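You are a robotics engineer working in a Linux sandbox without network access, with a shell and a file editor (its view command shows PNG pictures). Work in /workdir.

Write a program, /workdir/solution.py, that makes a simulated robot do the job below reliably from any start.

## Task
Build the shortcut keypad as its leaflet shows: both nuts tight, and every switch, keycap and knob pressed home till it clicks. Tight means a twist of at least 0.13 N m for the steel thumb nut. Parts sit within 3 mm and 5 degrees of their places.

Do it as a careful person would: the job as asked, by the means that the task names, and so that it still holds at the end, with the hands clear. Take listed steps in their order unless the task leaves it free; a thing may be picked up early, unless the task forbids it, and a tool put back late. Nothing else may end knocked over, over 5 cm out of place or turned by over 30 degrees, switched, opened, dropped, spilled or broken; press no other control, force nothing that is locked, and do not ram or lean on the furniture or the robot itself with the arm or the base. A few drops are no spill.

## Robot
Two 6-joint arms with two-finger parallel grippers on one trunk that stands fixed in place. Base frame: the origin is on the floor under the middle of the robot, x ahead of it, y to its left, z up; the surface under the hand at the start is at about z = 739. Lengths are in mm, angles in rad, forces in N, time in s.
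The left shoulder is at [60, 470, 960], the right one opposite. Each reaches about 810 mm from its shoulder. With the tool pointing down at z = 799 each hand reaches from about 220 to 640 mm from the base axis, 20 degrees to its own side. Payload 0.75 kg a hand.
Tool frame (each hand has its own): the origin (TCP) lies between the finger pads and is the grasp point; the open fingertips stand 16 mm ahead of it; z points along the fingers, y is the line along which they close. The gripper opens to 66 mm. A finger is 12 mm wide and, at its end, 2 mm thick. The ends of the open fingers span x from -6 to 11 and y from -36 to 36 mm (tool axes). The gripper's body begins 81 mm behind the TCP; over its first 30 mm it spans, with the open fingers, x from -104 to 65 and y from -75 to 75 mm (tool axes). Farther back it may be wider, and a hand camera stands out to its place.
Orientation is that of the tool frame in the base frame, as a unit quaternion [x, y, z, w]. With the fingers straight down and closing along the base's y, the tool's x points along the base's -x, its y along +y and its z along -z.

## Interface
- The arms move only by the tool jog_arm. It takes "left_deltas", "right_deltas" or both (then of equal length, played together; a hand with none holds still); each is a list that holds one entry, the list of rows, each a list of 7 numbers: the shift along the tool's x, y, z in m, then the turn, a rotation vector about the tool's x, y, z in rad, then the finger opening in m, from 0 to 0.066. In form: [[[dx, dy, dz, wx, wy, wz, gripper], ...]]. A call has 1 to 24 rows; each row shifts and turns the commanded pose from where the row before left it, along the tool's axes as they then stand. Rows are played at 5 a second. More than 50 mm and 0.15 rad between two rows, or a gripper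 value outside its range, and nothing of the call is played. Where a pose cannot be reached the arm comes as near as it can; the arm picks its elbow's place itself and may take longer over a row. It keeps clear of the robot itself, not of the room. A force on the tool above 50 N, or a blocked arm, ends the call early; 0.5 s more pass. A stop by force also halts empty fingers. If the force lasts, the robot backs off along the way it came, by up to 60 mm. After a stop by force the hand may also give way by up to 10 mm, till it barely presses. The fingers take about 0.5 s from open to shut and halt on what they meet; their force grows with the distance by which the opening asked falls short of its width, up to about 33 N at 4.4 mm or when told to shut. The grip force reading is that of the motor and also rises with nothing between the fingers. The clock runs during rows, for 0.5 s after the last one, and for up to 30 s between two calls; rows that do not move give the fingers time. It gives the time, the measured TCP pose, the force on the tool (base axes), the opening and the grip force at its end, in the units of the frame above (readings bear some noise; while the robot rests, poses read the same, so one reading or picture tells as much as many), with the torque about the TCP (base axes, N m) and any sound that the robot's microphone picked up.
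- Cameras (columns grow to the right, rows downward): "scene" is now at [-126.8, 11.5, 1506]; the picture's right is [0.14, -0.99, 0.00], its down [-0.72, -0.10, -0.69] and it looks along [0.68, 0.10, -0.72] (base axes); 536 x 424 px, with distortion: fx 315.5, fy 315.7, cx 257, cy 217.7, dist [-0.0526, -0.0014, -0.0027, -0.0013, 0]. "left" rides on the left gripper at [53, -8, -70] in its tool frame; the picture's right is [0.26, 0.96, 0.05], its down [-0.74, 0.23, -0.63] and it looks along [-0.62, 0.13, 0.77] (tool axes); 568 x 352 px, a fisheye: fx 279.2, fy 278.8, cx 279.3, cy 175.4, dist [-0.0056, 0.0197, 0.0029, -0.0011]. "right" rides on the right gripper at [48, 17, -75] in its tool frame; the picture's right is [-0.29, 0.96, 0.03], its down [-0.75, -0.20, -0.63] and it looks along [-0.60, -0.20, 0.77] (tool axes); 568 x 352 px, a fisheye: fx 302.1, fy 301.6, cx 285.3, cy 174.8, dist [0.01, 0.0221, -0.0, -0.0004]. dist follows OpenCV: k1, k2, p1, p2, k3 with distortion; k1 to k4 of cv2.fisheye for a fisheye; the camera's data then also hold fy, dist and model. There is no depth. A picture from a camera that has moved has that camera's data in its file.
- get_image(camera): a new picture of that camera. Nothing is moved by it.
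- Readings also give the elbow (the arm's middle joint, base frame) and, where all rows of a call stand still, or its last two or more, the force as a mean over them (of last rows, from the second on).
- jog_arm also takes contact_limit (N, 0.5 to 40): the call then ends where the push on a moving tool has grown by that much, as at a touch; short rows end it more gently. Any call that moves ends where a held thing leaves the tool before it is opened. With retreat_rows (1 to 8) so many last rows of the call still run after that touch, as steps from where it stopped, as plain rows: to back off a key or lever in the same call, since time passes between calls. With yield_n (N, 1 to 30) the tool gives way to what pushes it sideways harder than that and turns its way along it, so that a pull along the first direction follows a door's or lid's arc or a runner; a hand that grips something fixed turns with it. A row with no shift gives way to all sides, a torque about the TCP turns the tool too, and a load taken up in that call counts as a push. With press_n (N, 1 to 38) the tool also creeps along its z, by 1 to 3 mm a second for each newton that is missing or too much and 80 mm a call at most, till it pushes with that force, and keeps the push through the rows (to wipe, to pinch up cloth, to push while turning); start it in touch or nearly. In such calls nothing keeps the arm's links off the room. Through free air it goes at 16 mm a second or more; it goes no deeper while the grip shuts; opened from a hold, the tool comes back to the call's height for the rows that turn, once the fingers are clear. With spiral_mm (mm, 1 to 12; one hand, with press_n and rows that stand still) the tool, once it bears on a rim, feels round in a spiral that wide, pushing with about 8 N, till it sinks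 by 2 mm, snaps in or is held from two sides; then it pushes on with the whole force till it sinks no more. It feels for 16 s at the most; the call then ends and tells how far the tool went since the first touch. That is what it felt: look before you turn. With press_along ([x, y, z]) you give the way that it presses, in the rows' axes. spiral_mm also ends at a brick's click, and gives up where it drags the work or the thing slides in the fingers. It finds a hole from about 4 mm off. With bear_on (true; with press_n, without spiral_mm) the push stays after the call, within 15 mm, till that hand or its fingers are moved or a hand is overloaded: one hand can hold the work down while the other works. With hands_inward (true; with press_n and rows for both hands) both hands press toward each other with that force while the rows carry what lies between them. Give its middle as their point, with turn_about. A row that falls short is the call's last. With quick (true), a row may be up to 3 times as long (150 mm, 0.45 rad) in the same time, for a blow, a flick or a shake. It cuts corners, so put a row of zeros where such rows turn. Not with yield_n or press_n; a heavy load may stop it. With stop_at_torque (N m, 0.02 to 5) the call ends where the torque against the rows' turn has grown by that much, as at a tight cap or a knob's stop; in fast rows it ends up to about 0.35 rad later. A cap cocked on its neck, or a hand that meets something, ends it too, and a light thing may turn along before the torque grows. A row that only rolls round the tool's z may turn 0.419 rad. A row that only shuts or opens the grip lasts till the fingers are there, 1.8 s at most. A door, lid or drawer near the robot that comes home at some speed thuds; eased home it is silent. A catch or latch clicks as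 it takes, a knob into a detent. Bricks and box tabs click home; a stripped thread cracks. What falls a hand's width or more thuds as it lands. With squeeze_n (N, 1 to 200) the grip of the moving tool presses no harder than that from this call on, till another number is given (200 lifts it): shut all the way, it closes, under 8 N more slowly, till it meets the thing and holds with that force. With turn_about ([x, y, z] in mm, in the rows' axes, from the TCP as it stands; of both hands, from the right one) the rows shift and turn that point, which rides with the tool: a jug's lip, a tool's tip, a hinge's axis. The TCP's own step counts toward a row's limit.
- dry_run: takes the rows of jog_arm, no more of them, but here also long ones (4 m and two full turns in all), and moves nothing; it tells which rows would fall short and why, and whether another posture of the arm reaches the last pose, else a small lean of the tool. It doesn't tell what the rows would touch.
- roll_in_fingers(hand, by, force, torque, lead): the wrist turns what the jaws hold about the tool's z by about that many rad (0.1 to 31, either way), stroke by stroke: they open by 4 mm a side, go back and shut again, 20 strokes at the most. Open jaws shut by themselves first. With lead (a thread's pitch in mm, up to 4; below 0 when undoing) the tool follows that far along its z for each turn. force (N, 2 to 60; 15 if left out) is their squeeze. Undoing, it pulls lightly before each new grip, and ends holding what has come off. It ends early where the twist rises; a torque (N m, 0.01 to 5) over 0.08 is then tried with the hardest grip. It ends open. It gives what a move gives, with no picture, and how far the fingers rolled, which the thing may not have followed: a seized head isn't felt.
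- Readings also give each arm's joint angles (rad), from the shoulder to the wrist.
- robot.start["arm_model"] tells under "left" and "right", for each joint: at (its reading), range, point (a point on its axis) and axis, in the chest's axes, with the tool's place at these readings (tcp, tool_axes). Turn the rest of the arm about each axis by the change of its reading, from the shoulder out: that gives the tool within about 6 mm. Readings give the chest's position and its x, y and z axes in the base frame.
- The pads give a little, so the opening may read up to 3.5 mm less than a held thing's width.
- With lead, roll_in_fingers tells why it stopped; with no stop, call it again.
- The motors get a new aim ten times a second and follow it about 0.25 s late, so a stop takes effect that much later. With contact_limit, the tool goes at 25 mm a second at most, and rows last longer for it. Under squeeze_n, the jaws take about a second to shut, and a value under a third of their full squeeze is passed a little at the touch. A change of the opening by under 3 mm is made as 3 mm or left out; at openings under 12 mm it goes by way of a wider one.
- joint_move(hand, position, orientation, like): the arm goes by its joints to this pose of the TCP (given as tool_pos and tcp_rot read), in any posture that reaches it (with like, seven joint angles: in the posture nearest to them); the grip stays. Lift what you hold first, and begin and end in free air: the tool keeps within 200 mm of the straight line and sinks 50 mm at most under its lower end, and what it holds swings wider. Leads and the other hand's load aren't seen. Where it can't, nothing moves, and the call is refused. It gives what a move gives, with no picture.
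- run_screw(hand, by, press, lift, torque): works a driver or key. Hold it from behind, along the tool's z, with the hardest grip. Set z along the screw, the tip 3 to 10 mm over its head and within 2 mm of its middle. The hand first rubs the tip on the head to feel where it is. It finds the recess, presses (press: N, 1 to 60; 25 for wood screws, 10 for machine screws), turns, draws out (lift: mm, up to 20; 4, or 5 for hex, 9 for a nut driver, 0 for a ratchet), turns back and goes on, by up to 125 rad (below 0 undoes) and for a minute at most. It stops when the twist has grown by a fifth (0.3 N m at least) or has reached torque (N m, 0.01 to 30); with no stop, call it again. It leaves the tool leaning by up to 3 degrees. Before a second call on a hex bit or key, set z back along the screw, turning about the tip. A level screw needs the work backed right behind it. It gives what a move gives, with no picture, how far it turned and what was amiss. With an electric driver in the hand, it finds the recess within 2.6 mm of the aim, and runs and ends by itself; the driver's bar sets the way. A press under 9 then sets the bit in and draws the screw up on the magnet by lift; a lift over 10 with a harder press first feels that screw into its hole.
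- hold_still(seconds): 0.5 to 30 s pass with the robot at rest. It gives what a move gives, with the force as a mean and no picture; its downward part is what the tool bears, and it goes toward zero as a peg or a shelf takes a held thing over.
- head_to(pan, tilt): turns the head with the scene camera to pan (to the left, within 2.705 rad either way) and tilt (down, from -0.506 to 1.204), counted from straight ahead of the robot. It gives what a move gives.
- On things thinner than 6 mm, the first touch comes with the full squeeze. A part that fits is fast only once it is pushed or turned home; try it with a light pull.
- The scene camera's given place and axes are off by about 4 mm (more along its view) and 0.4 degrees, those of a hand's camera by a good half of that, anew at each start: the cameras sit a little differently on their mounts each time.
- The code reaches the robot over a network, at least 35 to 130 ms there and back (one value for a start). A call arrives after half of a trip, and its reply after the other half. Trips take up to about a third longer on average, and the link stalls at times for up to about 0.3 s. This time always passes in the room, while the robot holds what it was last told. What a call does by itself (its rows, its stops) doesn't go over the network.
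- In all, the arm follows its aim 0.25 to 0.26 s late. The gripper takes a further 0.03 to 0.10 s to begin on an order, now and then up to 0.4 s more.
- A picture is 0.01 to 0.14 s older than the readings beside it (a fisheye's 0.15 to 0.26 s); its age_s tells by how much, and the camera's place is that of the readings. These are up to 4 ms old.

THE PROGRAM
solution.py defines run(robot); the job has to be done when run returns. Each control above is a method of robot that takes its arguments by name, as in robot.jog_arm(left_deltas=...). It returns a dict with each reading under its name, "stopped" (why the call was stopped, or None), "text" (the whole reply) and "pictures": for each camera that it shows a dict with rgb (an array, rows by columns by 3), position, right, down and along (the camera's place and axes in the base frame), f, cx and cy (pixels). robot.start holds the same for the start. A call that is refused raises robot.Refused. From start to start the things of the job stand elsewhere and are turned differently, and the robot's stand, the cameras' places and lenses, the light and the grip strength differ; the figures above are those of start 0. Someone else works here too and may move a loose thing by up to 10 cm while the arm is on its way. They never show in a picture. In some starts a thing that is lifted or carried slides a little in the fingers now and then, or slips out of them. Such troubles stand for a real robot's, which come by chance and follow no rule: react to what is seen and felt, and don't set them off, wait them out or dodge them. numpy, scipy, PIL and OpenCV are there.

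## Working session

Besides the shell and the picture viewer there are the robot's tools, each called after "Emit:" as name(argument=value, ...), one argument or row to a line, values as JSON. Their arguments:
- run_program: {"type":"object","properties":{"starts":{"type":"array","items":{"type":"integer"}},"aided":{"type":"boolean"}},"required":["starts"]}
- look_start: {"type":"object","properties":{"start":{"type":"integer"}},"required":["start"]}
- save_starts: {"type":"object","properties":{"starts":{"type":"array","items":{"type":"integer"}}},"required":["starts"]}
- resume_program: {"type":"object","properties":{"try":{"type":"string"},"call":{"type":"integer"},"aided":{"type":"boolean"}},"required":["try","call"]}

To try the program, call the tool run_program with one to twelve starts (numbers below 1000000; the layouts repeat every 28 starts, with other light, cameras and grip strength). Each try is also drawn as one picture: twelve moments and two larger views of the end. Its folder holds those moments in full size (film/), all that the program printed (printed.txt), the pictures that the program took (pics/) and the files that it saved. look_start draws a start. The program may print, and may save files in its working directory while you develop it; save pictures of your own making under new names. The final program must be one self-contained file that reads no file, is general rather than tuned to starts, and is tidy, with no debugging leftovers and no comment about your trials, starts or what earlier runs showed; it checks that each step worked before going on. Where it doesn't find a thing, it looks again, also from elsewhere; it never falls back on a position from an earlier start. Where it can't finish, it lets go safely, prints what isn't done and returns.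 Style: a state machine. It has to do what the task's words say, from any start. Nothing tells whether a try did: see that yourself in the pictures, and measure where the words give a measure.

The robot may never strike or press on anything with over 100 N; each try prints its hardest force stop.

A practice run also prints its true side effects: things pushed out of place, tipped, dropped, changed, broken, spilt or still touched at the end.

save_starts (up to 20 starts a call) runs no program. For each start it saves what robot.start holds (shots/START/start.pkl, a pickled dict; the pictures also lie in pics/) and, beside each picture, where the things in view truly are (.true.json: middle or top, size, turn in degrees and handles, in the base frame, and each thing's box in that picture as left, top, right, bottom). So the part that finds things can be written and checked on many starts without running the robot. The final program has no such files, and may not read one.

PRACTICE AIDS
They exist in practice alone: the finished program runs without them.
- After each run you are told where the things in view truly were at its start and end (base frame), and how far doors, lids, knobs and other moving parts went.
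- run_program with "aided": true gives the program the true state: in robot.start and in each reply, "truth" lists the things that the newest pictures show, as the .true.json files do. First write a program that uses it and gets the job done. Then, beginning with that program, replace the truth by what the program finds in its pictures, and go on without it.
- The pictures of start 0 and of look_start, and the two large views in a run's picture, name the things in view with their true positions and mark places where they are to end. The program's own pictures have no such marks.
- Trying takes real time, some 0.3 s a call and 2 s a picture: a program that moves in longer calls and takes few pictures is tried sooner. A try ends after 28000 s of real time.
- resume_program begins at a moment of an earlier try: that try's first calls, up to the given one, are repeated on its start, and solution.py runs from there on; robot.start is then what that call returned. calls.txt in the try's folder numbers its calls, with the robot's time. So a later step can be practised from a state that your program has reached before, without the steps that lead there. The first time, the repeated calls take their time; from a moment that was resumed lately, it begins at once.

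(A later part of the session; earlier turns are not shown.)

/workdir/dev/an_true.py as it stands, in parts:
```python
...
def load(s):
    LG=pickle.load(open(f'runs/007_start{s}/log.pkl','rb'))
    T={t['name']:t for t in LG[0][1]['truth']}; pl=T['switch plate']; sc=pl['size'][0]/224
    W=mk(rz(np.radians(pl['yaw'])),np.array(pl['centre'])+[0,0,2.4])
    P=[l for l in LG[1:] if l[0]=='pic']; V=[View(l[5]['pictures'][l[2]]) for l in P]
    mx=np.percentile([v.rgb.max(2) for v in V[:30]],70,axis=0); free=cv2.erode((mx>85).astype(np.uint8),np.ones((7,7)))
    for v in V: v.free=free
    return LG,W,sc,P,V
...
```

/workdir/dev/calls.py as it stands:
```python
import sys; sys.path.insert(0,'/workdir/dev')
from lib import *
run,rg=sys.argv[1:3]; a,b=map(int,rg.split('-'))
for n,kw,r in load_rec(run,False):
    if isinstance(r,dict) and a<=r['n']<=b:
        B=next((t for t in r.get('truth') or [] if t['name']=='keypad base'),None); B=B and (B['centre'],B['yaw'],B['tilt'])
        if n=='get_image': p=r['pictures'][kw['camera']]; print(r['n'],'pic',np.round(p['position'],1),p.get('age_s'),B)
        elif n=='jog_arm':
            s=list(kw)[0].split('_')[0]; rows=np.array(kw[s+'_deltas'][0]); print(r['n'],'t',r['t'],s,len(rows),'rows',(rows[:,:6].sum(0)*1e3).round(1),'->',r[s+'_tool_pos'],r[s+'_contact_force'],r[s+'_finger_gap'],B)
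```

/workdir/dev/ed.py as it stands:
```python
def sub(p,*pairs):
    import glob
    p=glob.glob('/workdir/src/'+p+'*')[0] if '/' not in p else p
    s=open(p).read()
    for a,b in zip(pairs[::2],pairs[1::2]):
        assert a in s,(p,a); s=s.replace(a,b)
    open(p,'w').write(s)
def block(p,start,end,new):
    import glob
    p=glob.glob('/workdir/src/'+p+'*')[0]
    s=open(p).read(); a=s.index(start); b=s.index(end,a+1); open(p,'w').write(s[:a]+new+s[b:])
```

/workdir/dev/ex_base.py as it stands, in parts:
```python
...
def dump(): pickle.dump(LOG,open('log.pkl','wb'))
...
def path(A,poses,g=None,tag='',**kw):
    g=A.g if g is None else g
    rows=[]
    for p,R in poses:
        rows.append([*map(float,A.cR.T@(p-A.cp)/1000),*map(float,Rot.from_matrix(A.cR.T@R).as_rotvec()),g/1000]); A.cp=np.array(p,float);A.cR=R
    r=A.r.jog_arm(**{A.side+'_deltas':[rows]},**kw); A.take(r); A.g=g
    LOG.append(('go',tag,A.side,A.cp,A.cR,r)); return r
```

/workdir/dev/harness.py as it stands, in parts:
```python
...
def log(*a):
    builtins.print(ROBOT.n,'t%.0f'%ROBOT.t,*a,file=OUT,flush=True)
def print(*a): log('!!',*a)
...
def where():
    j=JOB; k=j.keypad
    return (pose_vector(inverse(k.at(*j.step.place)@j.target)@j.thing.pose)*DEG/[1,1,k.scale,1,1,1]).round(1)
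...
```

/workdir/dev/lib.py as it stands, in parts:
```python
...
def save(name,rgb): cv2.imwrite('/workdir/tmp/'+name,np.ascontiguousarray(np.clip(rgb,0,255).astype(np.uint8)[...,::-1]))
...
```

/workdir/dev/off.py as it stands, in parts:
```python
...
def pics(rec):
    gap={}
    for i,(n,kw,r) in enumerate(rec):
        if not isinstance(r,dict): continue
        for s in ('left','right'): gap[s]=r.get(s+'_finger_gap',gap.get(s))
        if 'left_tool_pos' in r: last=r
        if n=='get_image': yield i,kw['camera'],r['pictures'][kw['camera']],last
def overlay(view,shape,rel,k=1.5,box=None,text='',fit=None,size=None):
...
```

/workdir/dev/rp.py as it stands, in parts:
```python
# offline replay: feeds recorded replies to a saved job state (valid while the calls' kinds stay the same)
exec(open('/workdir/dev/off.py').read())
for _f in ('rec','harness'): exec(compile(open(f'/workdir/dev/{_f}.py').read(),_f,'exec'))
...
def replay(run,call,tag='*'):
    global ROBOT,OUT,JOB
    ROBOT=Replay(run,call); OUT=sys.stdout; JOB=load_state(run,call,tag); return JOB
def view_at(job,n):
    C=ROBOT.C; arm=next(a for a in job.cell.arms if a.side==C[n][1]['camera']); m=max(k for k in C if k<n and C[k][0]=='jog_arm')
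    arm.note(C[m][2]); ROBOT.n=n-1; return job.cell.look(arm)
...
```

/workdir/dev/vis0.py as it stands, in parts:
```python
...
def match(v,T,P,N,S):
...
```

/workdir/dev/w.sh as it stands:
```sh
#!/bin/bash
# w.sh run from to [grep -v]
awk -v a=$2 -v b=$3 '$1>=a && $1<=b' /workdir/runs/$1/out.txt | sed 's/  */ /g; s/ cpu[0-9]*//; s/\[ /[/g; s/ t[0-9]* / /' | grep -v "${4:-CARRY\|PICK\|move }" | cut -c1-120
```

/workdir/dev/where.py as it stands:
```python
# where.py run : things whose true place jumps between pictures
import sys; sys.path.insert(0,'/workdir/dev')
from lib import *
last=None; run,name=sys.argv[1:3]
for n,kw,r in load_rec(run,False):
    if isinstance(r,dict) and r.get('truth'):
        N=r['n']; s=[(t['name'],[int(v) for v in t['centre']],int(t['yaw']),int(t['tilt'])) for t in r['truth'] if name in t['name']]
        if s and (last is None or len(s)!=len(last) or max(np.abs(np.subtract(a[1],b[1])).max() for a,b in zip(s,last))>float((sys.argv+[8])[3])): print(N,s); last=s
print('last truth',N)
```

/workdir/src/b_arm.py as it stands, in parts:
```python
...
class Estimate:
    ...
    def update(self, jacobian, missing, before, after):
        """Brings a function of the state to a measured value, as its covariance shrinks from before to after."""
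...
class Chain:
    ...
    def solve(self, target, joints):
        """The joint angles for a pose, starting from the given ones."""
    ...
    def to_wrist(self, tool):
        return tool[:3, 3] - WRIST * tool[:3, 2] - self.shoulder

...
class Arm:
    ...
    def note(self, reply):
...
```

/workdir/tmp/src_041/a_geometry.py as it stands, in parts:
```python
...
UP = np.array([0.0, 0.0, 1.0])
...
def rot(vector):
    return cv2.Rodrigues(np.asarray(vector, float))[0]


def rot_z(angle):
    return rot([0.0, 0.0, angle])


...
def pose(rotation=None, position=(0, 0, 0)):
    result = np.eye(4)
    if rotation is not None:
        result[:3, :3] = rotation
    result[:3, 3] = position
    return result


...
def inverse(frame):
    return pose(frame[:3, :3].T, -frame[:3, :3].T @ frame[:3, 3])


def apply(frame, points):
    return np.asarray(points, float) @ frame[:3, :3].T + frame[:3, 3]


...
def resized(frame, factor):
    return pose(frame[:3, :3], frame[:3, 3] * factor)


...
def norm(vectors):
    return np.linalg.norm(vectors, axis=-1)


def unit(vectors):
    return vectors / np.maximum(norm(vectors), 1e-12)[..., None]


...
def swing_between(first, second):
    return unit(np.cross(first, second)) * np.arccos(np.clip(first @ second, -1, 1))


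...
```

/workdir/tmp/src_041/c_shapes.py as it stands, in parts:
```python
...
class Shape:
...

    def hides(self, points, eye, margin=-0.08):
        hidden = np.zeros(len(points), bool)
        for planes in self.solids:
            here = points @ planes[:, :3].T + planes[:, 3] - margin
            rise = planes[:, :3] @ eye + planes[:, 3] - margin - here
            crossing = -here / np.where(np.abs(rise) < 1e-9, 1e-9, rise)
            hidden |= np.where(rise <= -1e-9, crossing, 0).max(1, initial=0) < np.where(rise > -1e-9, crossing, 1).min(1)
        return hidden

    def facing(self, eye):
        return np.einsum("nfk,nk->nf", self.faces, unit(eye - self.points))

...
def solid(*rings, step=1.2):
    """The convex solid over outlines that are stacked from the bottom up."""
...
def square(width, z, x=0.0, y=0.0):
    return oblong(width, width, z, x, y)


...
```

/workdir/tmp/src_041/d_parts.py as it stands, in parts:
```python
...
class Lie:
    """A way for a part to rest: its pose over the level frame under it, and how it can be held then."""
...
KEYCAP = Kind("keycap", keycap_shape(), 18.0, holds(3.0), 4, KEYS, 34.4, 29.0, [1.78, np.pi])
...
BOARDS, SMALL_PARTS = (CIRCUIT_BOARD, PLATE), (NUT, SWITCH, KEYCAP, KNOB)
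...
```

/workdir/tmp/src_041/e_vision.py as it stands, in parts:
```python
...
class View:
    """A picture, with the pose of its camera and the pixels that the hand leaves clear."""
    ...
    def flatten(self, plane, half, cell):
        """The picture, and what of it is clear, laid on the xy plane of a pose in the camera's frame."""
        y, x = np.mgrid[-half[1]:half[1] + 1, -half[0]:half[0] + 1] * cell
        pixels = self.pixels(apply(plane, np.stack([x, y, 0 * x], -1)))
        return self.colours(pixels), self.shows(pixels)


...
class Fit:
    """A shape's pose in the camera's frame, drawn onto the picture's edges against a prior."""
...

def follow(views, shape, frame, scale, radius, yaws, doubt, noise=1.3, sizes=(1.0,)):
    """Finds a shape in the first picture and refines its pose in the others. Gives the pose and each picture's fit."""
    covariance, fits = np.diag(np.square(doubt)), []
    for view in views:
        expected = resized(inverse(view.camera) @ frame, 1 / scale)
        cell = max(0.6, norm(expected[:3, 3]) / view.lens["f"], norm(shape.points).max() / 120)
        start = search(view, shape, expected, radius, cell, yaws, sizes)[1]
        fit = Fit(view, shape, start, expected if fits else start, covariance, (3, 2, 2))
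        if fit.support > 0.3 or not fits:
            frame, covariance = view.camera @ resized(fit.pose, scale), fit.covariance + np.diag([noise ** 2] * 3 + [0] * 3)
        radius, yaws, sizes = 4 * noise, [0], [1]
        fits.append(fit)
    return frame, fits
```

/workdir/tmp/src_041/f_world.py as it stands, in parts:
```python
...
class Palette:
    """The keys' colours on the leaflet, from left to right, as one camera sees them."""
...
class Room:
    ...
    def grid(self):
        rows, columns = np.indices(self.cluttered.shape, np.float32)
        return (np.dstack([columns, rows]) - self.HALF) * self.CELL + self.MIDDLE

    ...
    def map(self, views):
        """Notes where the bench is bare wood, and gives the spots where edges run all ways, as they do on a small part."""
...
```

View /workdir/tmp/m.png

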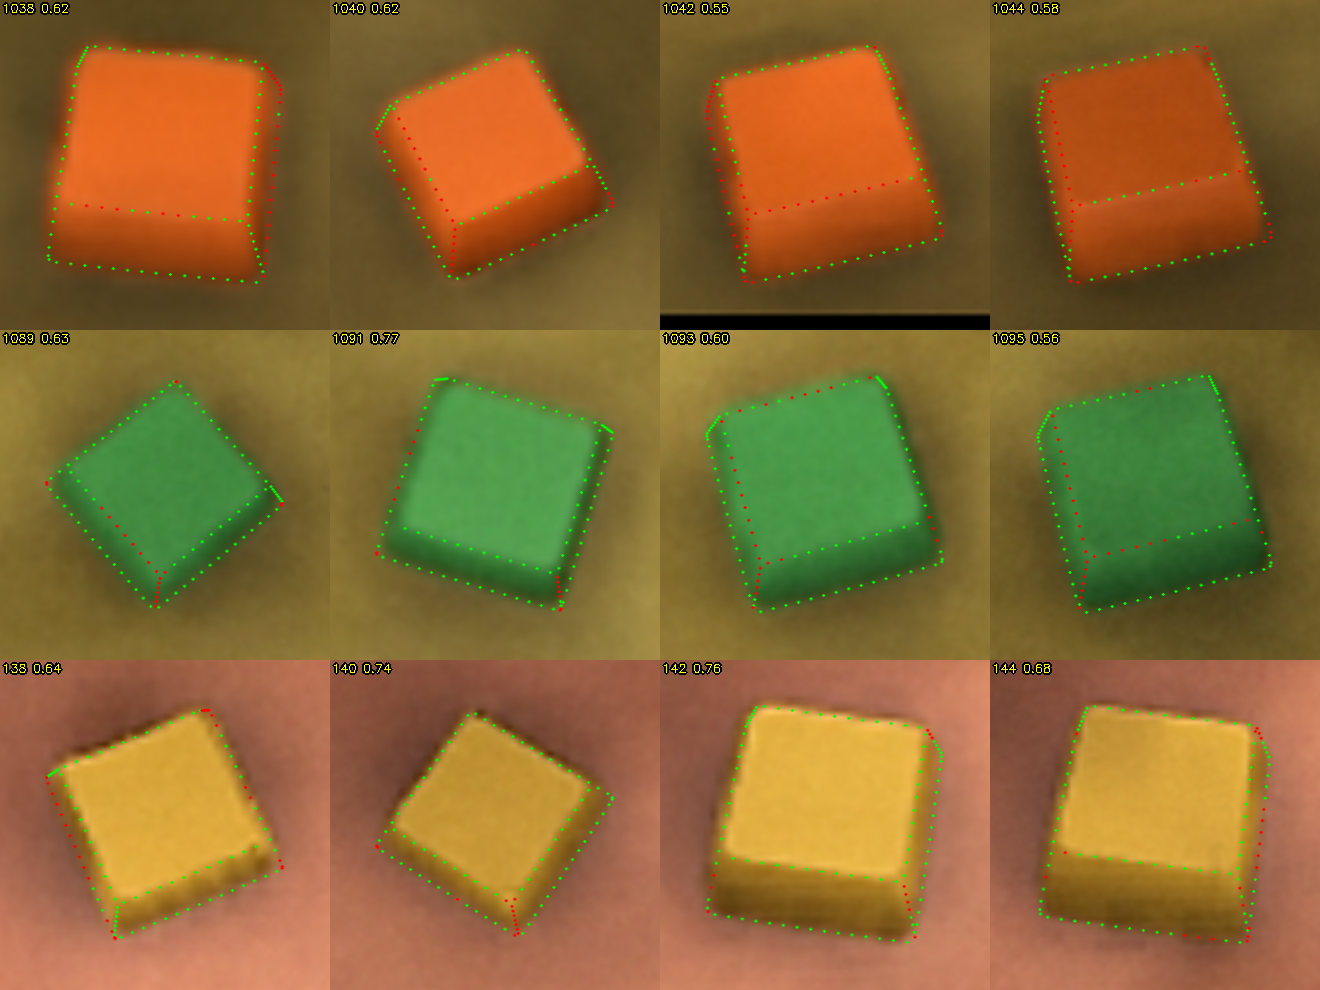

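```bash
cd /workdir && cat > tmp/e.py <<'E'
import sys; sys.path.insert(0,'/workdir/dev')
from ed import *
block('c_shapes','    def hides','    def facing','''    def crossings(self, points, eye, margin):
        """For each solid: whether the line from each point to the eye passes through it, and by which face and where it leaves."""
        for planes in self.solids:
            here = points @ planes[:, :3].T + planes[:, 3] - margin
            rise = planes[:, :3] @ eye + planes[:, 3] - margin - here
            crossing = -here / np.where(np.abs(rise) < 1e-9, 1e-9, rise)
            exits = np.where(rise > -1e-9, crossing, 1)
            share = exits.min(1)
            yield np.where(rise <= -1e-9, crossing, 0).max(1, initial=0) < share, planes[exits.argmin(1), :3], share

    def hides(self, points, eye):
        return sum(hit for hit, _, _ in self.crossings(points, eye, -0.08)) + np.zeros(len(points)) > 0

''')
sub('e_vision.py','''def follow(''','''def unexplained(view, shape, frame, spot):
    """The share of the contrast round a spot that a shape's shaded faces leave unexplained, all in the camera's frame."""
    window, cell, half = pose(rot(swing_between(UP, unit(spot))), spot), 0.55, 30
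    image, clear = view.flatten(window, (half, half), cell)
    y, x = np.mgrid[-half:half + 1, -half:half + 1] * cell
    beyond = apply(inverse(frame), 1.5 * apply(window, np.dstack([x, y, 0 * x]))).reshape(-1, 3)
    hits, normals, shares = map(np.array, zip(*shape.crossings(beyond, inverse(frame)[:3, 3], 0.0)))
    foremost = hits & (hits * shares == (hits * shares).max(0))
    shading = np.dstack([hits, normals, np.abs(normals).max(-1) > 0.999]) * foremost[..., None]
    shading = cv2.GaussianBlur(np.hstack(shading).reshape(*x.shape, -1), (0, 0), norm(spot) / view.lens["f"] / cell)
    covered = shading[..., ::5].sum(-1)
    ground = np.dstack([1 + 0 * x, x / half, y / half, cv2.GaussianBlur(covered, (0, 0), 5)]) * (1 - covered[..., None])
    used = (clear > 0) & (np.hypot(x, y) < half * cell)
    if used.sum() < 500:
        return 1.0
    terms, colours = np.dstack([shading, ground])[used], np.sqrt(image[used])
    weights = np.linalg.solve(terms.T @ terms + 1e-3 * np.eye(terms.shape[1]), terms.T @ colours)
    return ((colours - terms @ weights).var(0).sum() + 0.01) / (colours.var(0).sum() + 0.01)


def follow(''')
E
python3 tmp/e.py; cat > dev/cases.py <<'E'
# collects (views, spot, truth) cases from inspects of aided runs -> tmp/cases_<run>.pkl
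exec(open('/workdir/dev/rp.py').read())
import re
def freeze(v): return dict(lens=v.lens,clear=np.packbits(v.clear),camera=v.camera,side=v.arm.side)
for run in sys.argv[1:]:
    out=[]; S=sorted((int(os.path.basename(f).split('_')[1]),f) for f in glob.glob(f'/workdir/runs/{run}/dbg/*')); T={}; m0=0
    for l in open(f'/workdir/runs/{run}/out.txt'):
        if m:=re.match(r'(\d+) .*inspect .*?\[(.*?)\]',l):
            n=int(m[1]); k=next((s for s,_ in S if s>=n),None)
            if k is None: continue
            j=replay(run,k); C=ROBOT.C; P=np.array(m[2].split(),float); P[2]=j.room.bench
            ns=[i for i in range(n-6,n+1) if C[i][0]=='get_image'][-2:]
            t=[t for i in ns for t in C[i][2].get('truth') or [] if norm((t['centre']-P)[:2])<14]
            u=[t for f in glob.glob('/workdir/shots/%s/pics/*true.json'%run.split('start')[1]) for t in (lambda d:d if isinstance(d,list) else d['things'])(json.load(open(f))) if norm((t['centre']-P)[:2])<14]
            t=(t[::-1]+u+[None])[0]
            out.append(dict(run=run,n=n,views=[freeze(view_at(j,i)) for i in ns],spot=P,scale=j.keypad.scale,pal={a.side:vars(p) for a,p in j.cell.palettes.items()},name=t and t['name'],tilt=t and t['tilt'],yaw=t and t['yaw'],step=str(j.step)))
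    pickle.dump(out,open(f'/workdir/tmp/cases_{run}.pkl','wb')); builtins.print(run,len(out),sum(c['name'] is None for c in out))
E
ls shots/29/pics | head -9; python3 dev/cases.py 042_start{29,31,32,37}
cat > dev/cs.py <<'E'
exec(open('/workdir/dev/off.py').read())
class FV(View):
    def __init__(s,d): View.__init__(s,d['lens']); s.clear=np.unpackbits(d['clear'])[:s.clear.size].reshape(s.clear.shape); s._c=d['camera']; s.arm=d['side']
    camera=property(lambda s:s._c)
def cases(pat='*'):
    for f in sorted(glob.glob(f'/workdir/tmp/cases_{pat}.pkl')):
        for c in pickle.load(open(f,'rb')):
            c['views']=[FV(v) for v in c['views']]
            for k,d in c['pal'].items(): p=c['pal'][k]=Palette.__new__(Palette); p.__dict__.update(d)
            yield c
E
cat > tmp/n.py <<'E'
exec(open('/workdir/dev/cs.py').read())
seen={}
for c in cases():
    key=(c['run'],(c['name'] or c['step'])[-5:],c['tilt']); seen[key]=seen.get(key,0)+1
    if seen[key]>(3 if 'cap' in key[1] else 1): continue
    s=''
    for kind in SMALL_PARTS:
        s+=' |'+kind.name[-3:]
        for lie in kind.lies:
            fr,fits=follow(c['views'],lie.shape,pose(position=c['spot']+UP),c['scale'],14,lie.yaws,[4,4,3.5,.003,.003,.15])
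            u=np.mean([np.log(unexplained(v,lie.shape,f.pose,apply(inverse(v.camera),c['spot']+7*UP)/c['scale'])) for v,f in zip(c['views'],fits)])
            s+=' %2d/%.1f'%(100*np.mean([f.support for f in fits]),-u)
    print(c['run'][-2:],c['n'],(c['name'] or '?'+c['step']).replace('key ','')[:13],c['tilt'],s)
E
python3 tmp/n.py
```

```text
000_left.json
000_left.png
000_left.true.json
000_right.json
000_right.png
000_right.true.json
000_scene.json
000_scene.png
000_scene.true.json
042_start29 30 0
042_start31 31 21
042_start32 26 0
042_start37 37 10
29 295 green switch 0  |nut 44/2.0 48/1.7 |tch 59/2.8 33/1.2 29/0.7 |cap 47/2.3 40/1.5 47/1.4 |nob 39/1.7 59/2.4 39/1.7
29 398 pink keycap 0  |nut 29/2.1 63/1.5 |tch 35/2.9 22/0.6 35/2.4 |cap 44/3.3 40/1.6 44/2.2 |nob 38/2.1 68/2.9 37/1.8
29 457 pink keycap 0  |nut 27/2.0 46/1.3 |tch 33/2.7 29/2.1 34/2.3 |cap 45/3.2 25/1.6 54/2.2 |nob 38/1.9 65/3.1 45/1.8
29 533 steel thumb n 0  |nut 76/1.0 33/0.8 |tch 23/1.2 36/1.0 29/0.6 |cap 21/0.8 33/0.4 26/0.4 |nob 31/0.8 23/0.8 42/0.6
29 1091 green keycap 0  |nut 24/1.7 40/1.4 |tch 34/2.1 29/1.6 26/1.8 |cap 70/3.1 27/1.3 74/1.8 |nob 47/2.0 71/2.5 51/1.9
31 96 orange switch 0  |nut 54/1.5 56/1.2 |tch 56/2.1 41/0.8 37/0.7 |cap 41/1.7 43/1.1 45/1.0 |nob 45/1.4 59/1.8 48/1.3
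31 121 orange keycap 0  |nut 23/1.5 45/1.0 |tch 34/1.9 28/0.9 32/0.6 |cap 63/2.8 34/1.1 73/2.0 |nob 48/1.9 72/2.5 57/1.9
31 148 ?keycap 2 None  |nut 35/0.9 45/0.8 |tch 29/1.5 36/0.8 30/0.7 |cap 51/1.3 45/1.1 81/1.1 |nob 29/1.1 56/1.3 31/1.0
31 287 steel thumb n 0  |nut 79/1.2 47/0.7 |tch 25/1.2 37/1.0 26/0.6 |cap 25/0.9 29/0.8 21/0.5 |nob 35/0.9 29/0.8 34/1.0
31 311 ?thumb nut 1 None  |nut 75/0.6 41/0.7 |tch 28/1.0 39/1.2 36/0.6 |cap 22/0.5 36/0.4 25/0.4 |nob 37/0.6 27/0.8 47/0.5
31 445 ?thumb nut 2 None  |nut 22/0.3 39/0.2 |tch 37/0.6 34/0.3 39/0.4 |cap 41/0.6 38/0.3 53/0.3 |nob 29/0.4 45/0.4 38/0.5
31 700 ?switch 1 None  |nut 43/2.1 63/1.6 |tch 61/3.0 32/1.9 37/1.0 |cap 25/2.2 41/1.3 48/1.2 |nob 44/2.2 66/2.6 48/1.9
31 793 ?switch 2 None  |nut 51/1.4 44/1.5 |tch 54/2.0 38/1.4 40/1.4 |cap 46/1.5 41/1.0 40/0.9 |nob 41/1.2 63/1.7 46/1.2
31 855 ?switch 3 None  |nut 53/1.4 50/1.3 |tch 60/1.9 38/1.3 33/1.0 |cap 38/1.6 50/0.9 39/0.8 |nob 44/1.1 61/1.7 40/1.0
31 966 ?switch 4 None  |nut 46/2.2 60/1.6 |tch 51/2.9 37/1.3 37/1.0 |cap 46/2.6 39/1.4 45/1.2 |nob 40/2.1 61/2.5 45/2.0
32 98 blue keycap 0  |nut 25/2.1 43/1.1 |tch 40/2.4 34/1.8 31/2.1 |cap 74/3.5 40/1.8 74/2.2 |nob 40/1.9 61/2.6 39/2.0
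32 120 blue keycap 0  |nut 26/1.9 46/1.1 |tch 31/2.3 26/0.7 24/2.0 |cap 62/3.0 32/1.6 72/2.3 |nob 45/2.0 74/2.6 50/2.0
32 124 yellow keycap 0  |nut 29/1.9 49/1.2 |tch 34/2.4 26/0.8 32/2.1 |cap 52/3.3 35/1.4 67/2.5 |nob 46/1.9 60/2.6 48/1.6
32 311 steel thumb n 0  |nut 74/1.2 28/0.9 |tch 19/1.5 25/0.4 32/1.1 |cap 17/0.9 28/0.6 21/0.5 |nob 24/0.9 22/0.8 38/0.7
32 752 blue switch 0  |nut 36/1.6 45/1.3 |tch 70/2.4 27/1.3 25/0.8 |cap 35/1.4 23/0.9 37/1.3 |nob 39/1.4 56/1.9 32/1.5
37 96 steel thumb n 0  |nut 75/1.5 28/1.2 |tch 27/1.6 28/1.1 38/1.3 |cap 25/1.0 38/0.8 27/0.6 |nob 47/1.0 27/1.0 44/0.9
37 118 red switch 0  |nut 45/1.7 59/1.2 |tch 65/2.4 33/0.8 39/0.7 |cap 39/1.8 45/1.1 47/1.2 |nob 44/1.7 64/2.0 42/1.6
37 140 yellow keycap 0  |nut 28/1.4 44/1.0 |tch 36/2.3 34/1.7 35/0.9 |cap 68/2.6 41/1.6 69/1.4 |nob 44/1.6 52/2.1 39/1.6
37 161 yellow keycap 0  |nut 31/1.5 34/1.0 |tch 41/2.0 35/1.6 41/1.7 |cap 52/2.7 44/1.6 52/1.1 |nob 44/1.6 55/2.3 46/1.4
37 952 ?switch 4 None  |nut 17/2.6 16/2.4 |tch 10/2.4 11/2.4  8/2.4 |cap 10/2.6 11/2.4 10/2.4 |nob 12/2.4 10/2.8 11/2.4
37 1147 blue keycap 0  |nut 16/1.9 38/1.0 |tch 31/1.9 24/0.8 30/0.7 |cap 71/3.4 42/1.7 79/2.4 |nob 42/2.0 73/3.0 50/2.1
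37 1171 ?keycap 1 None  |nut 31/1.3 47/1.0 |tch 41/1.9 28/1.4 31/1.3 |cap 55/2.0 43/0.6 80/1.8 |nob 25/1.6 65/2.0 36/1.2
37 1175 ?keycap 1 None  |nut 27/1.1 46/0.8 |tch 26/1.7 30/0.8 25/0.6 |cap 51/1.7 38/1.2 77/1.6 |nob 29/1.4 65/1.8 35/1.4
37 1194 blue keycap 107  |nut 32/1.1 49/1.1 |tch 25/1.1 37/1.4 30/0.9 |cap 37/1.1 61/2.4 40/0.7 |nob 38/1.1 40/1.0 43/1.1
37 1198 ?keycap 1 None  |nut 41/1.0 52/0.4 |tch 36/0.5 33/0.8 40/0.8 |cap 32/1.0 38/1.2 39/0.3 |nob 33/1.0 36/0.4 33/0.5
37 1258 blue keycap 107  |nut 29/0.9 41/1.3 |tch 22/1.2 28/1.3 32/1.1 |cap 31/1.0 69/2.5 43/0.7 |nob 36/1.1 40/1.6 29/1.1
37 1304 orange keycap 180  |nut 35/0.6 49/0.7 |tch 34/1.4 38/0.9 34/0.6 |cap 53/0.7 38/0.4 84/0.6 |nob 35/0.6 62/0.7 39/0.5
37 1308 orange keycap 180  |nut 29/0.5 48/0.6 |tch 33/1.4 34/1.0 31/0.6 |cap 51/0.7 45/0.5 83/0.6 |nob 42/0.5 64/0.8 38/0.4
37 1336 orange keycap 107  |nut 26/0.7 46/1.0 |tch 28/0.9 36/1.3 32/0.6 |cap 34/0.8 57/1.2 44/0.7 |nob 42/1.0 43/1.2 41/0.9
37 1342 ?keycap 2 None  |nut 25/0.8 34/0.6 |tch 10/0.7 14/0.8 14/0.7 |cap 21/0.9 24/1.0 27/1.0 |nob 35/0.9 32/0.9 40/0.8
37 1348 ?keycap 2 None  |nut 44/1.1 55/1.2 |tch 21/1.2 26/1.2 33/1.2 |cap 24/1.1 47/1.2 32/1.1 |nob 57/1.2 46/1.0 63/1.1
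37 1353 ?keycap 2 None  |nut 21/1.0 38/1.1 |tch 21/1.0 22/1.1 29/1.2 |cap 25/1.2 36/1.2 33/1.2 |nob 34/1.4 30/1.2 42/1.3
```

```bash
cd /workdir && cat > tmp/n.py <<'E'
exec(open('/workdir/dev/cs.py').read())
ims=[]
want={('29',398):0,('31',148):2,('37',1171):2,('37',1194):1,('37',1258):1,('37',1304):2,('37',1336):1,('32',124):0}
for c in cases():
    k=(c['run'][-2:],c['n'])
    if k in want:
        lie=KEYCAP.lies[want[k]]
        fr,fits=follow(c['views'],lie.shape,pose(position=c['spot']+UP),c['scale'],14,lie.yaws,[4,4,3.5,.003,.003,.15])
        for v,f in zip(c['views'],fits): ims.append(overlay(v,lie.shape,f.pose,box=1.4,size=280,fit=f,text='%s %d %.2f'%(*k,f.support)))
save('m.png',grid(ims,6))
d=json.load(open('/workdir/shots/29/pics/000_right.true.json')); d=d if isinstance(d,list) else d['things']
print([(t['name'],t['size']) for t in d if 'cap' in t['name'] or 'knob' in t['name']][-2:])
E
python3 tmp/n.py; dev/w.sh 042_start31 121 150;  python3 dev/where.py 042_start31 'orange keycap' 3; python3 dev/where.py 042_start37 'orange keycap' 3 | head
```

```text
[('yellow keycap', [18.0, 18.0, 10.0]), ('red keycap', [18.0, 18.0, 10.0])]
121 inspect keycap 0.67 tip3.1 [430.2 114.4 0.1] col2 0.14
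121 PLAN left via [384. -110.] lean -0.70 at [418. 111. 741.] hind 0.00
134 unsettled [-0.4 0.11 -1.61 0. ]
135 gap 16.2
136 SET_DOWN keycap 2
148 inspect keycap 0.76 tip3.1 [382.7 -99.2 2. ] col2 0.14
148 MAKE_ROOM circuit board
148 keypad [471. -49.] -> [471. -9.]
148 SLIDE circuit board
0 [('orange keycap', [430, 117, 730], -164, 0)]
136 [('orange keycap', [430, 117, 751], -164, 0)]
137 [('orange keycap', [384, -106, 745], -88, 78)]
140 [('orange keycap', [383, -109, 735], -91, 79)]
142 [('orange keycap', [383, -95, 730], 90, 180)]
last truth 142
0 [('orange keycap', [337, -217, 742], 6, 0)]
1292 [('orange keycap', [337, -217, 766], 6, 0)]
1293 [('orange keycap', [318, 89, 761], 93, 78)]
1296 [('orange keycap', [321, 89, 746], 91, 80)]
1298 [('orange keycap', [320, 79, 742], -90, 180)]
1324 [('orange keycap', [317, 77, 763], -90, 179)]
1325 [('orange keycap', [313, 83, 804], -3, 113)]
1326 [('orange keycap', [314, 87, 756], 88, 103)]
1328 [('orange keycap', [316, 86, 745], 90, 102)]
1330 [('orange keycap', [319, 90, 745], 90, 107)]
```

View /workdir/tmp/m.png

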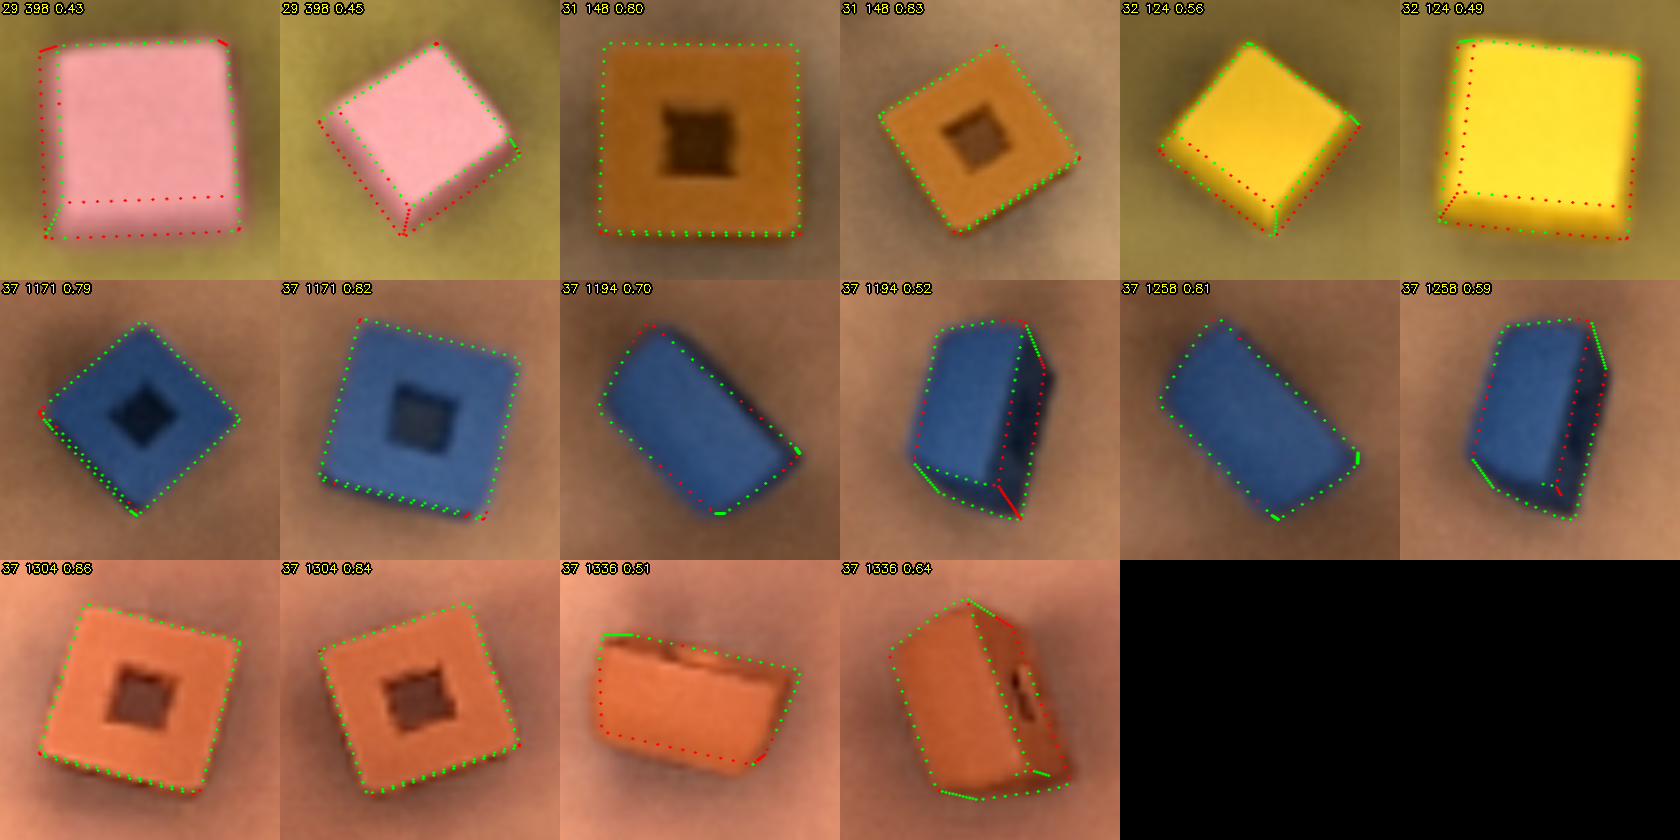

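```bash
cd /workdir && cat > tmp/n.py <<'E'
exec(open('/workdir/dev/cs.py').read())
from scipy.optimize import minimize
CS=[]
side={('37',1194),('37',1258),('37',1336)}
for c in cases():
    k=(c['run'][-2:],c['n'])
    if k in side or c['name'] and 'cap' in c['name'] and c['tilt']==0:
        lie=Lie(KEYCAP,1.87*(k in side)); fr,fits=follow(c['views'],lie.shape,pose(position=c['spot']+UP),c['scale'],14,lie.yaws,[4,4,3.5,.003,.003,.15])
        for v,f in zip(c['views'],fits): CS.append((v,f.pose@lie.pose,c,k in side))
print(len(CS))
def rsq(w,z,c):
    h=w/2; p=np.array([[h,-h+c],[h,h-c]]); return np.vstack([np.c_[p@rot_z(i*np.pi/2)[:2,:2].T,[z,z]] for i in range(4)])
def ev(p,ch=0):
    w0,h1,w1,w2,H=p; sh=solid(*((square(w,z) if not ch else rsq(w,z,ch)) for w,z in ((w0,0),(w1,h1),(w2,H)))); R=[]
    for v,P,c,sd in CS:
        f=Fit(v,sh,P,P,np.diag(np.square([2,2,2,.01,.01,.05])),(3,2,2))
        R.append((f.support,-np.log(unexplained(v,sh,f.pose,apply(P,[0,0,5]))),sd,((v.camera@resized(f.pose,c['scale']))[2,3]-c['spot'][2])))
    R=np.array(R); u=R[:,2]==0
    return np.r_[R[u,:2].mean(0),R[~u,:2].mean(0),np.median(R[u,3])]
for p in ([18.1,1.8,18.1,14.85,9.5],[18,3,18,14.5,9.5],[18,4,18,14.5,9.5],[18,4,18,14,10],[18,4,18,14.6,10],[18,4,18,15.2,10],[18,5,17.6,14.6,10],[18.3,4,18,14.6,10],[18.3,6,17,14.6,10],[18.3,8,16,14,10],[18.3,8,16.4,14.6,10],[18.3,3,18,15,10]): print(p,ev(p),ev(p,0.6))
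E
python3 tmp/n.py; grep -h -o '"name": "[a-z]* keycap"[^}]*"size": [^]]*]' shots/*/pics/000_scene.true.json | grep -o '"size.*' | sort | uniq -c
```

```text
68
[18.1, 1.8, 18.1, 14.85, 9.5] [0.67 2.86 0.81 2.21 1.59] [0.64 2.86 0.73 2.21 1.86]
[18, 3, 18, 14.5, 9.5] [0.65 2.82 0.81 2.2  2.38] [0.61 2.83 0.73 2.22 2.38]
[18, 4, 18, 14.5, 9.5] [0.63 2.84 0.81 2.22 2.09] [0.6  2.86 0.75 2.24 2.2 ]
[18, 4, 18, 14, 10] [0.56 2.72 0.79 2.2  2.09] [0.52 2.73 0.71 2.21 2.18]
[18, 4, 18, 14.6, 10] [0.65 2.85 0.82 2.22 1.21] [0.62 2.87 0.74 2.24 1.4 ]
[18, 4, 18, 15.2, 10] [0.68 2.95 0.81 2.21 0.51] [0.67 2.96 0.74 2.23 0.63]
[18, 5, 17.6, 14.6, 10] [0.64 2.88 0.83 2.23 1.28] [0.61 2.9  0.74 2.24 1.52]
[18.3, 4, 18, 14.6, 10] [0.63 2.83 0.82 2.2  1.03] [0.6  2.84 0.74 2.22 1.  ]
[18.3, 6, 17, 14.6, 10] [0.62 2.88 0.83 2.22 1.09] [0.59 2.9  0.73 2.23 1.12]
[18.3, 8, 16, 14, 10] [0.56 2.86 0.84 2.19 1.32] [0.56 2.88 0.73 2.2  1.83]
[18.3, 8, 16.4, 14.6, 10] [0.62 2.89 0.85 2.2  0.94] [0.63 2.91 0.75 2.22 1.21]
[18.3, 3, 18, 15, 10] [0.66 2.89 0.8  2.19 0.48] [0.63 2.89 0.72 2.2  0.87]
    136 "size": [17.0, 17.0, 9.0]
    157 "size": [18.0, 18.0, 10.0]
```

```bash
cd /workdir && sed -i '$d' tmp/n.py && cat >> tmp/n.py <<'E'
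p=np.array([18,4,18,15.2,10.]); f=lambda p:(lambda r:r[0]+0.15*r[1]+0.2*r[2]-0.01*abs(r[4]))(ev(p)); b=f(p)
for it in range(3):
    for i,d in ((3,0.25),(1,1.2),(2,0.25),(0,0.2),(4,0.25)):
        for s in (1,-1):
            q=p.copy(); q[i]+=s*d
            if q[2]<=q[0] and (q[0]-q[2])/q[1]<=(q[2]-q[3])/(q[4]-q[1]) and (v:=f(q))>b: p,b=q,v; break
    print(p,ev(p))
print(ev([18,5,16.8,15.6,10]),ev([18.2,5,16.9,15.6,10]),ev([18,4,18,15.6,10]))
E
python3 tmp/n.py
```

```text
68
[17.8   2.8  17.75 15.45  9.75] [0.7  2.94 0.82 2.2  0.43]
[18.    2.8  17.5  15.45  9.5 ] [0.71 2.93 0.82 2.2  0.79]
[18.    2.8  17.5  15.45  9.5 ] [0.71 2.93 0.82 2.2  0.79]
[ 0.6   2.81  0.63  2.14 -0.38] [ 0.59  2.81  0.62  2.14 -0.42] [ 0.68  2.95  0.8   2.2  -0.64]
```

```bash
cd /workdir && python3 dev/calls.py 042_start31 706-718 | grep -v pic | cut -c1-140; python3 - <<'E'
exec(open('/workdir/dev/rp.py').read())
j=replay('042_start31',704,'PLAN'); a=j.cell.arms[1]
for n in range(708,719):
    if ROBOT.C[n][0]=='jog_arm': a.note(ROBOT.C[n][2]); builtins.print(n,(a.joints*1e3).round(),norm(a.chain.to_wrist(a.tool)).round(),norm(a.chain.to_wrist(a.read_pose)).round())
builtins.print(a.errors[:12]*1e3,a.chain.reach)
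E
dev/w.sh 042_start29 380 510 | head -32; dev/w.sh 042_start29 560 600 'fit\|move'
```

```text
706 t 1113.4 right 21 rows [-164.   466.9  145.3  -58.8 -145.3 -544.3] -> [381.7, 68.9, 796.7] [-7.0, -13.5, 0.9] 28.1 None
707 t 1114.5 right 3 rows [ 1.  -0.2  5.   0.1  0.   1.7] -> [382.2, 69.4, 791.6] [4.2, 5.9, 2.6] 28.1 None
709 t 1116.2 right 5 rows [ 2.4 -3.  21.9  0.8 -1.4  5.6] -> [383.2, 69.4, 771.2] [-0.8, 0.1, 2.6] 28.1 None
711 t 1117.9 right 5 rows [ 4.4  0.4 20.8 -0.5 -1.3 -4.3] -> [382.4, 67.3, 746.2] [-9.4, -16.7, 3.9] 28.1 None
713 t 1119.0 right 2 rows [-15.5   6.4 -29.7 -27.6 -43.1  -2.4] -> [385.2, 70.3, 754.1] [10.4, 19.9, -4.9] 28.1 None
714 t 1120.0 right 2 rows [18.1 -7.7 29.6 20.1 54.   6.8] -> [381.9, 64.7, 742.8] [11.2, 17.9, 2.9] 28.1 None
715 t 1121.0 right 2 rows [-12.1   4.9 -25.9 -29.2 -47.6   4.2] -> [381.0, 65.0, 748.8] [10.8, 18.8, -4.6] 28.1 None
716 t 1121.9 right 2 rows [ 3.  -2.4  4.   1.  -5.6 -1.4] -> [379.6, 63.0, 744.4] [10.6, 19.7, -4.0] 28.1 None
717 t 1122.9 right 2 rows [ 0.5 -0.5  0.9 -2.7 -9.2  2.6] -> [381.2, 63.5, 743.5] [10.5, 18.5, -4.4] 28.1 None
718 t 1123.9 right 2 rows [-1.   0.9 -1.1 -6.4 -6.1 -3.9] -> [381.4, 64.4, 744.6] [10.8, 18.4, -4.0] 28.1 None
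709 [1050. 1172.  580.  -63. 1219.  527.] 594.0 595.0
711 [1050. 1218.  571.  -65. 1195.  530.] 595.0 595.0
713 [1047. 1195.  593.  -62. 1170.  520.] 593.0 594.0
714 [1046. 1189.  642.  -58. 1143.  524.] 590.0 591.0
715 [1046. 1154.  693.  -53. 1109.  529.] 586.0 587.0
716 [1046. 1147.  723.  -54. 1086.  529.] 584.0 585.0
717 [1046. 1145.  732.  -59. 1070.  537.] 583.0 584.0
718 [1046. 1133.  755.  -59. 1045.  532.] 581.0 582.0
[  6.92 -12.    11.31 -40.24   2.31  25.76   0.     3.24  -2.62  14.53 -20.69   0.  ] 593.3215284357595
383 gap 14.2
384 SET_DOWN switch 3
394 inspect switch 0.64 tip0.0 [305.1 -32.1 1.6] col3 0.10
394 MAKE_ROOM thumb nut 1
394 keypad [470. -4.] -> [410. -4.]
394 FIND keycap 5
398 inspect knob 0.57 tip1.6 [414.5 -96.5 -0.9] col5 0.16
398 SURVEY keycap 5
451 parts 18 of 146 missing [] worst 0.66 scale 0.983
451 MAKE_ROOM thumb nut 1
451 keypad [470. -4.] -> [410. -4.]
451 FIND keycap 5
457 inspect knob 0.54 tip1.6 [414.6 -96.4 -4.2] col5 0.17
457 SURVEY keycap 5
508 parts 18 of 174 missing [] worst 0.59 scale 0.983
508 !! SKIP keycap 5
508 MAKE_ROOM thumb nut 1
508 keypad [470. -4.] -> [410. -4.]
508 SLIDE thumb nut 1
510 fit keypad s0.66 v0.59 m3.2 [-1.2 -1.7 -1.2 -0.1 0.1 0.2]
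563 gap 14.5
564 CARRY thumb nut 1
566 at [0.6 -1.6 57.6 0.4 0.9 -0.1] | steel thu 424 98 z57 yaw-58 tilt0
568 at [-0.4 1.7 38.9 0.4 0.6 0.1] | steel thu 422 98 z38 yaw-57 tilt1
568 SEAT thumb nut 1
571 at [-0.5 0.5 29.6 -0.1 1.3 0.7] | steel thu 425 97 z29 yaw-57 tilt0
574 at [0.2 -0.8 29.3 -0.1 1.5 -0.1] | steel thu 425 97 z29 yaw-58 tilt0
577 at [-0. -0.7 29.4 -0. 1.8 0.2] | steel thu 426 98 z29 yaw-58 tilt0
580 at [-0. -0.6 29.2 0.2 1.8 -0.1] | steel thu 425 99 z29 yaw-58 tilt0
583 at [-0. -0.7 29.4 0.5 1.6 0.1] | steel thu 426 99 z29 yaw-57 tilt0
586 at [-0. -0.6 29.3 0.6 1.6 -0.2] | steel thu 425 99 z29 yaw-57 tilt0
589 at [-0.6 0.8 29.6 1. 1.6 0.5] | steel thu 424 99 z29 yaw-56 tilt0
592 at [-0. -0.6 29.4 0.7 1.4 -0.1] | steel thu 426 99 z29 yaw-57 tilt0
595 at [-0.6 0.5 29.6 0.5 1.6 0.5] | steel thu 426 98 z29 yaw-56 tilt0
598 at [-0. -0.7 29.7 0.4 1.7 -0. ] | steel thu 427 99 z29 yaw-57 tilt0
598 !! thumb nut 1: it does not sink into its seat
598 RECOVER thumb nut 1
```

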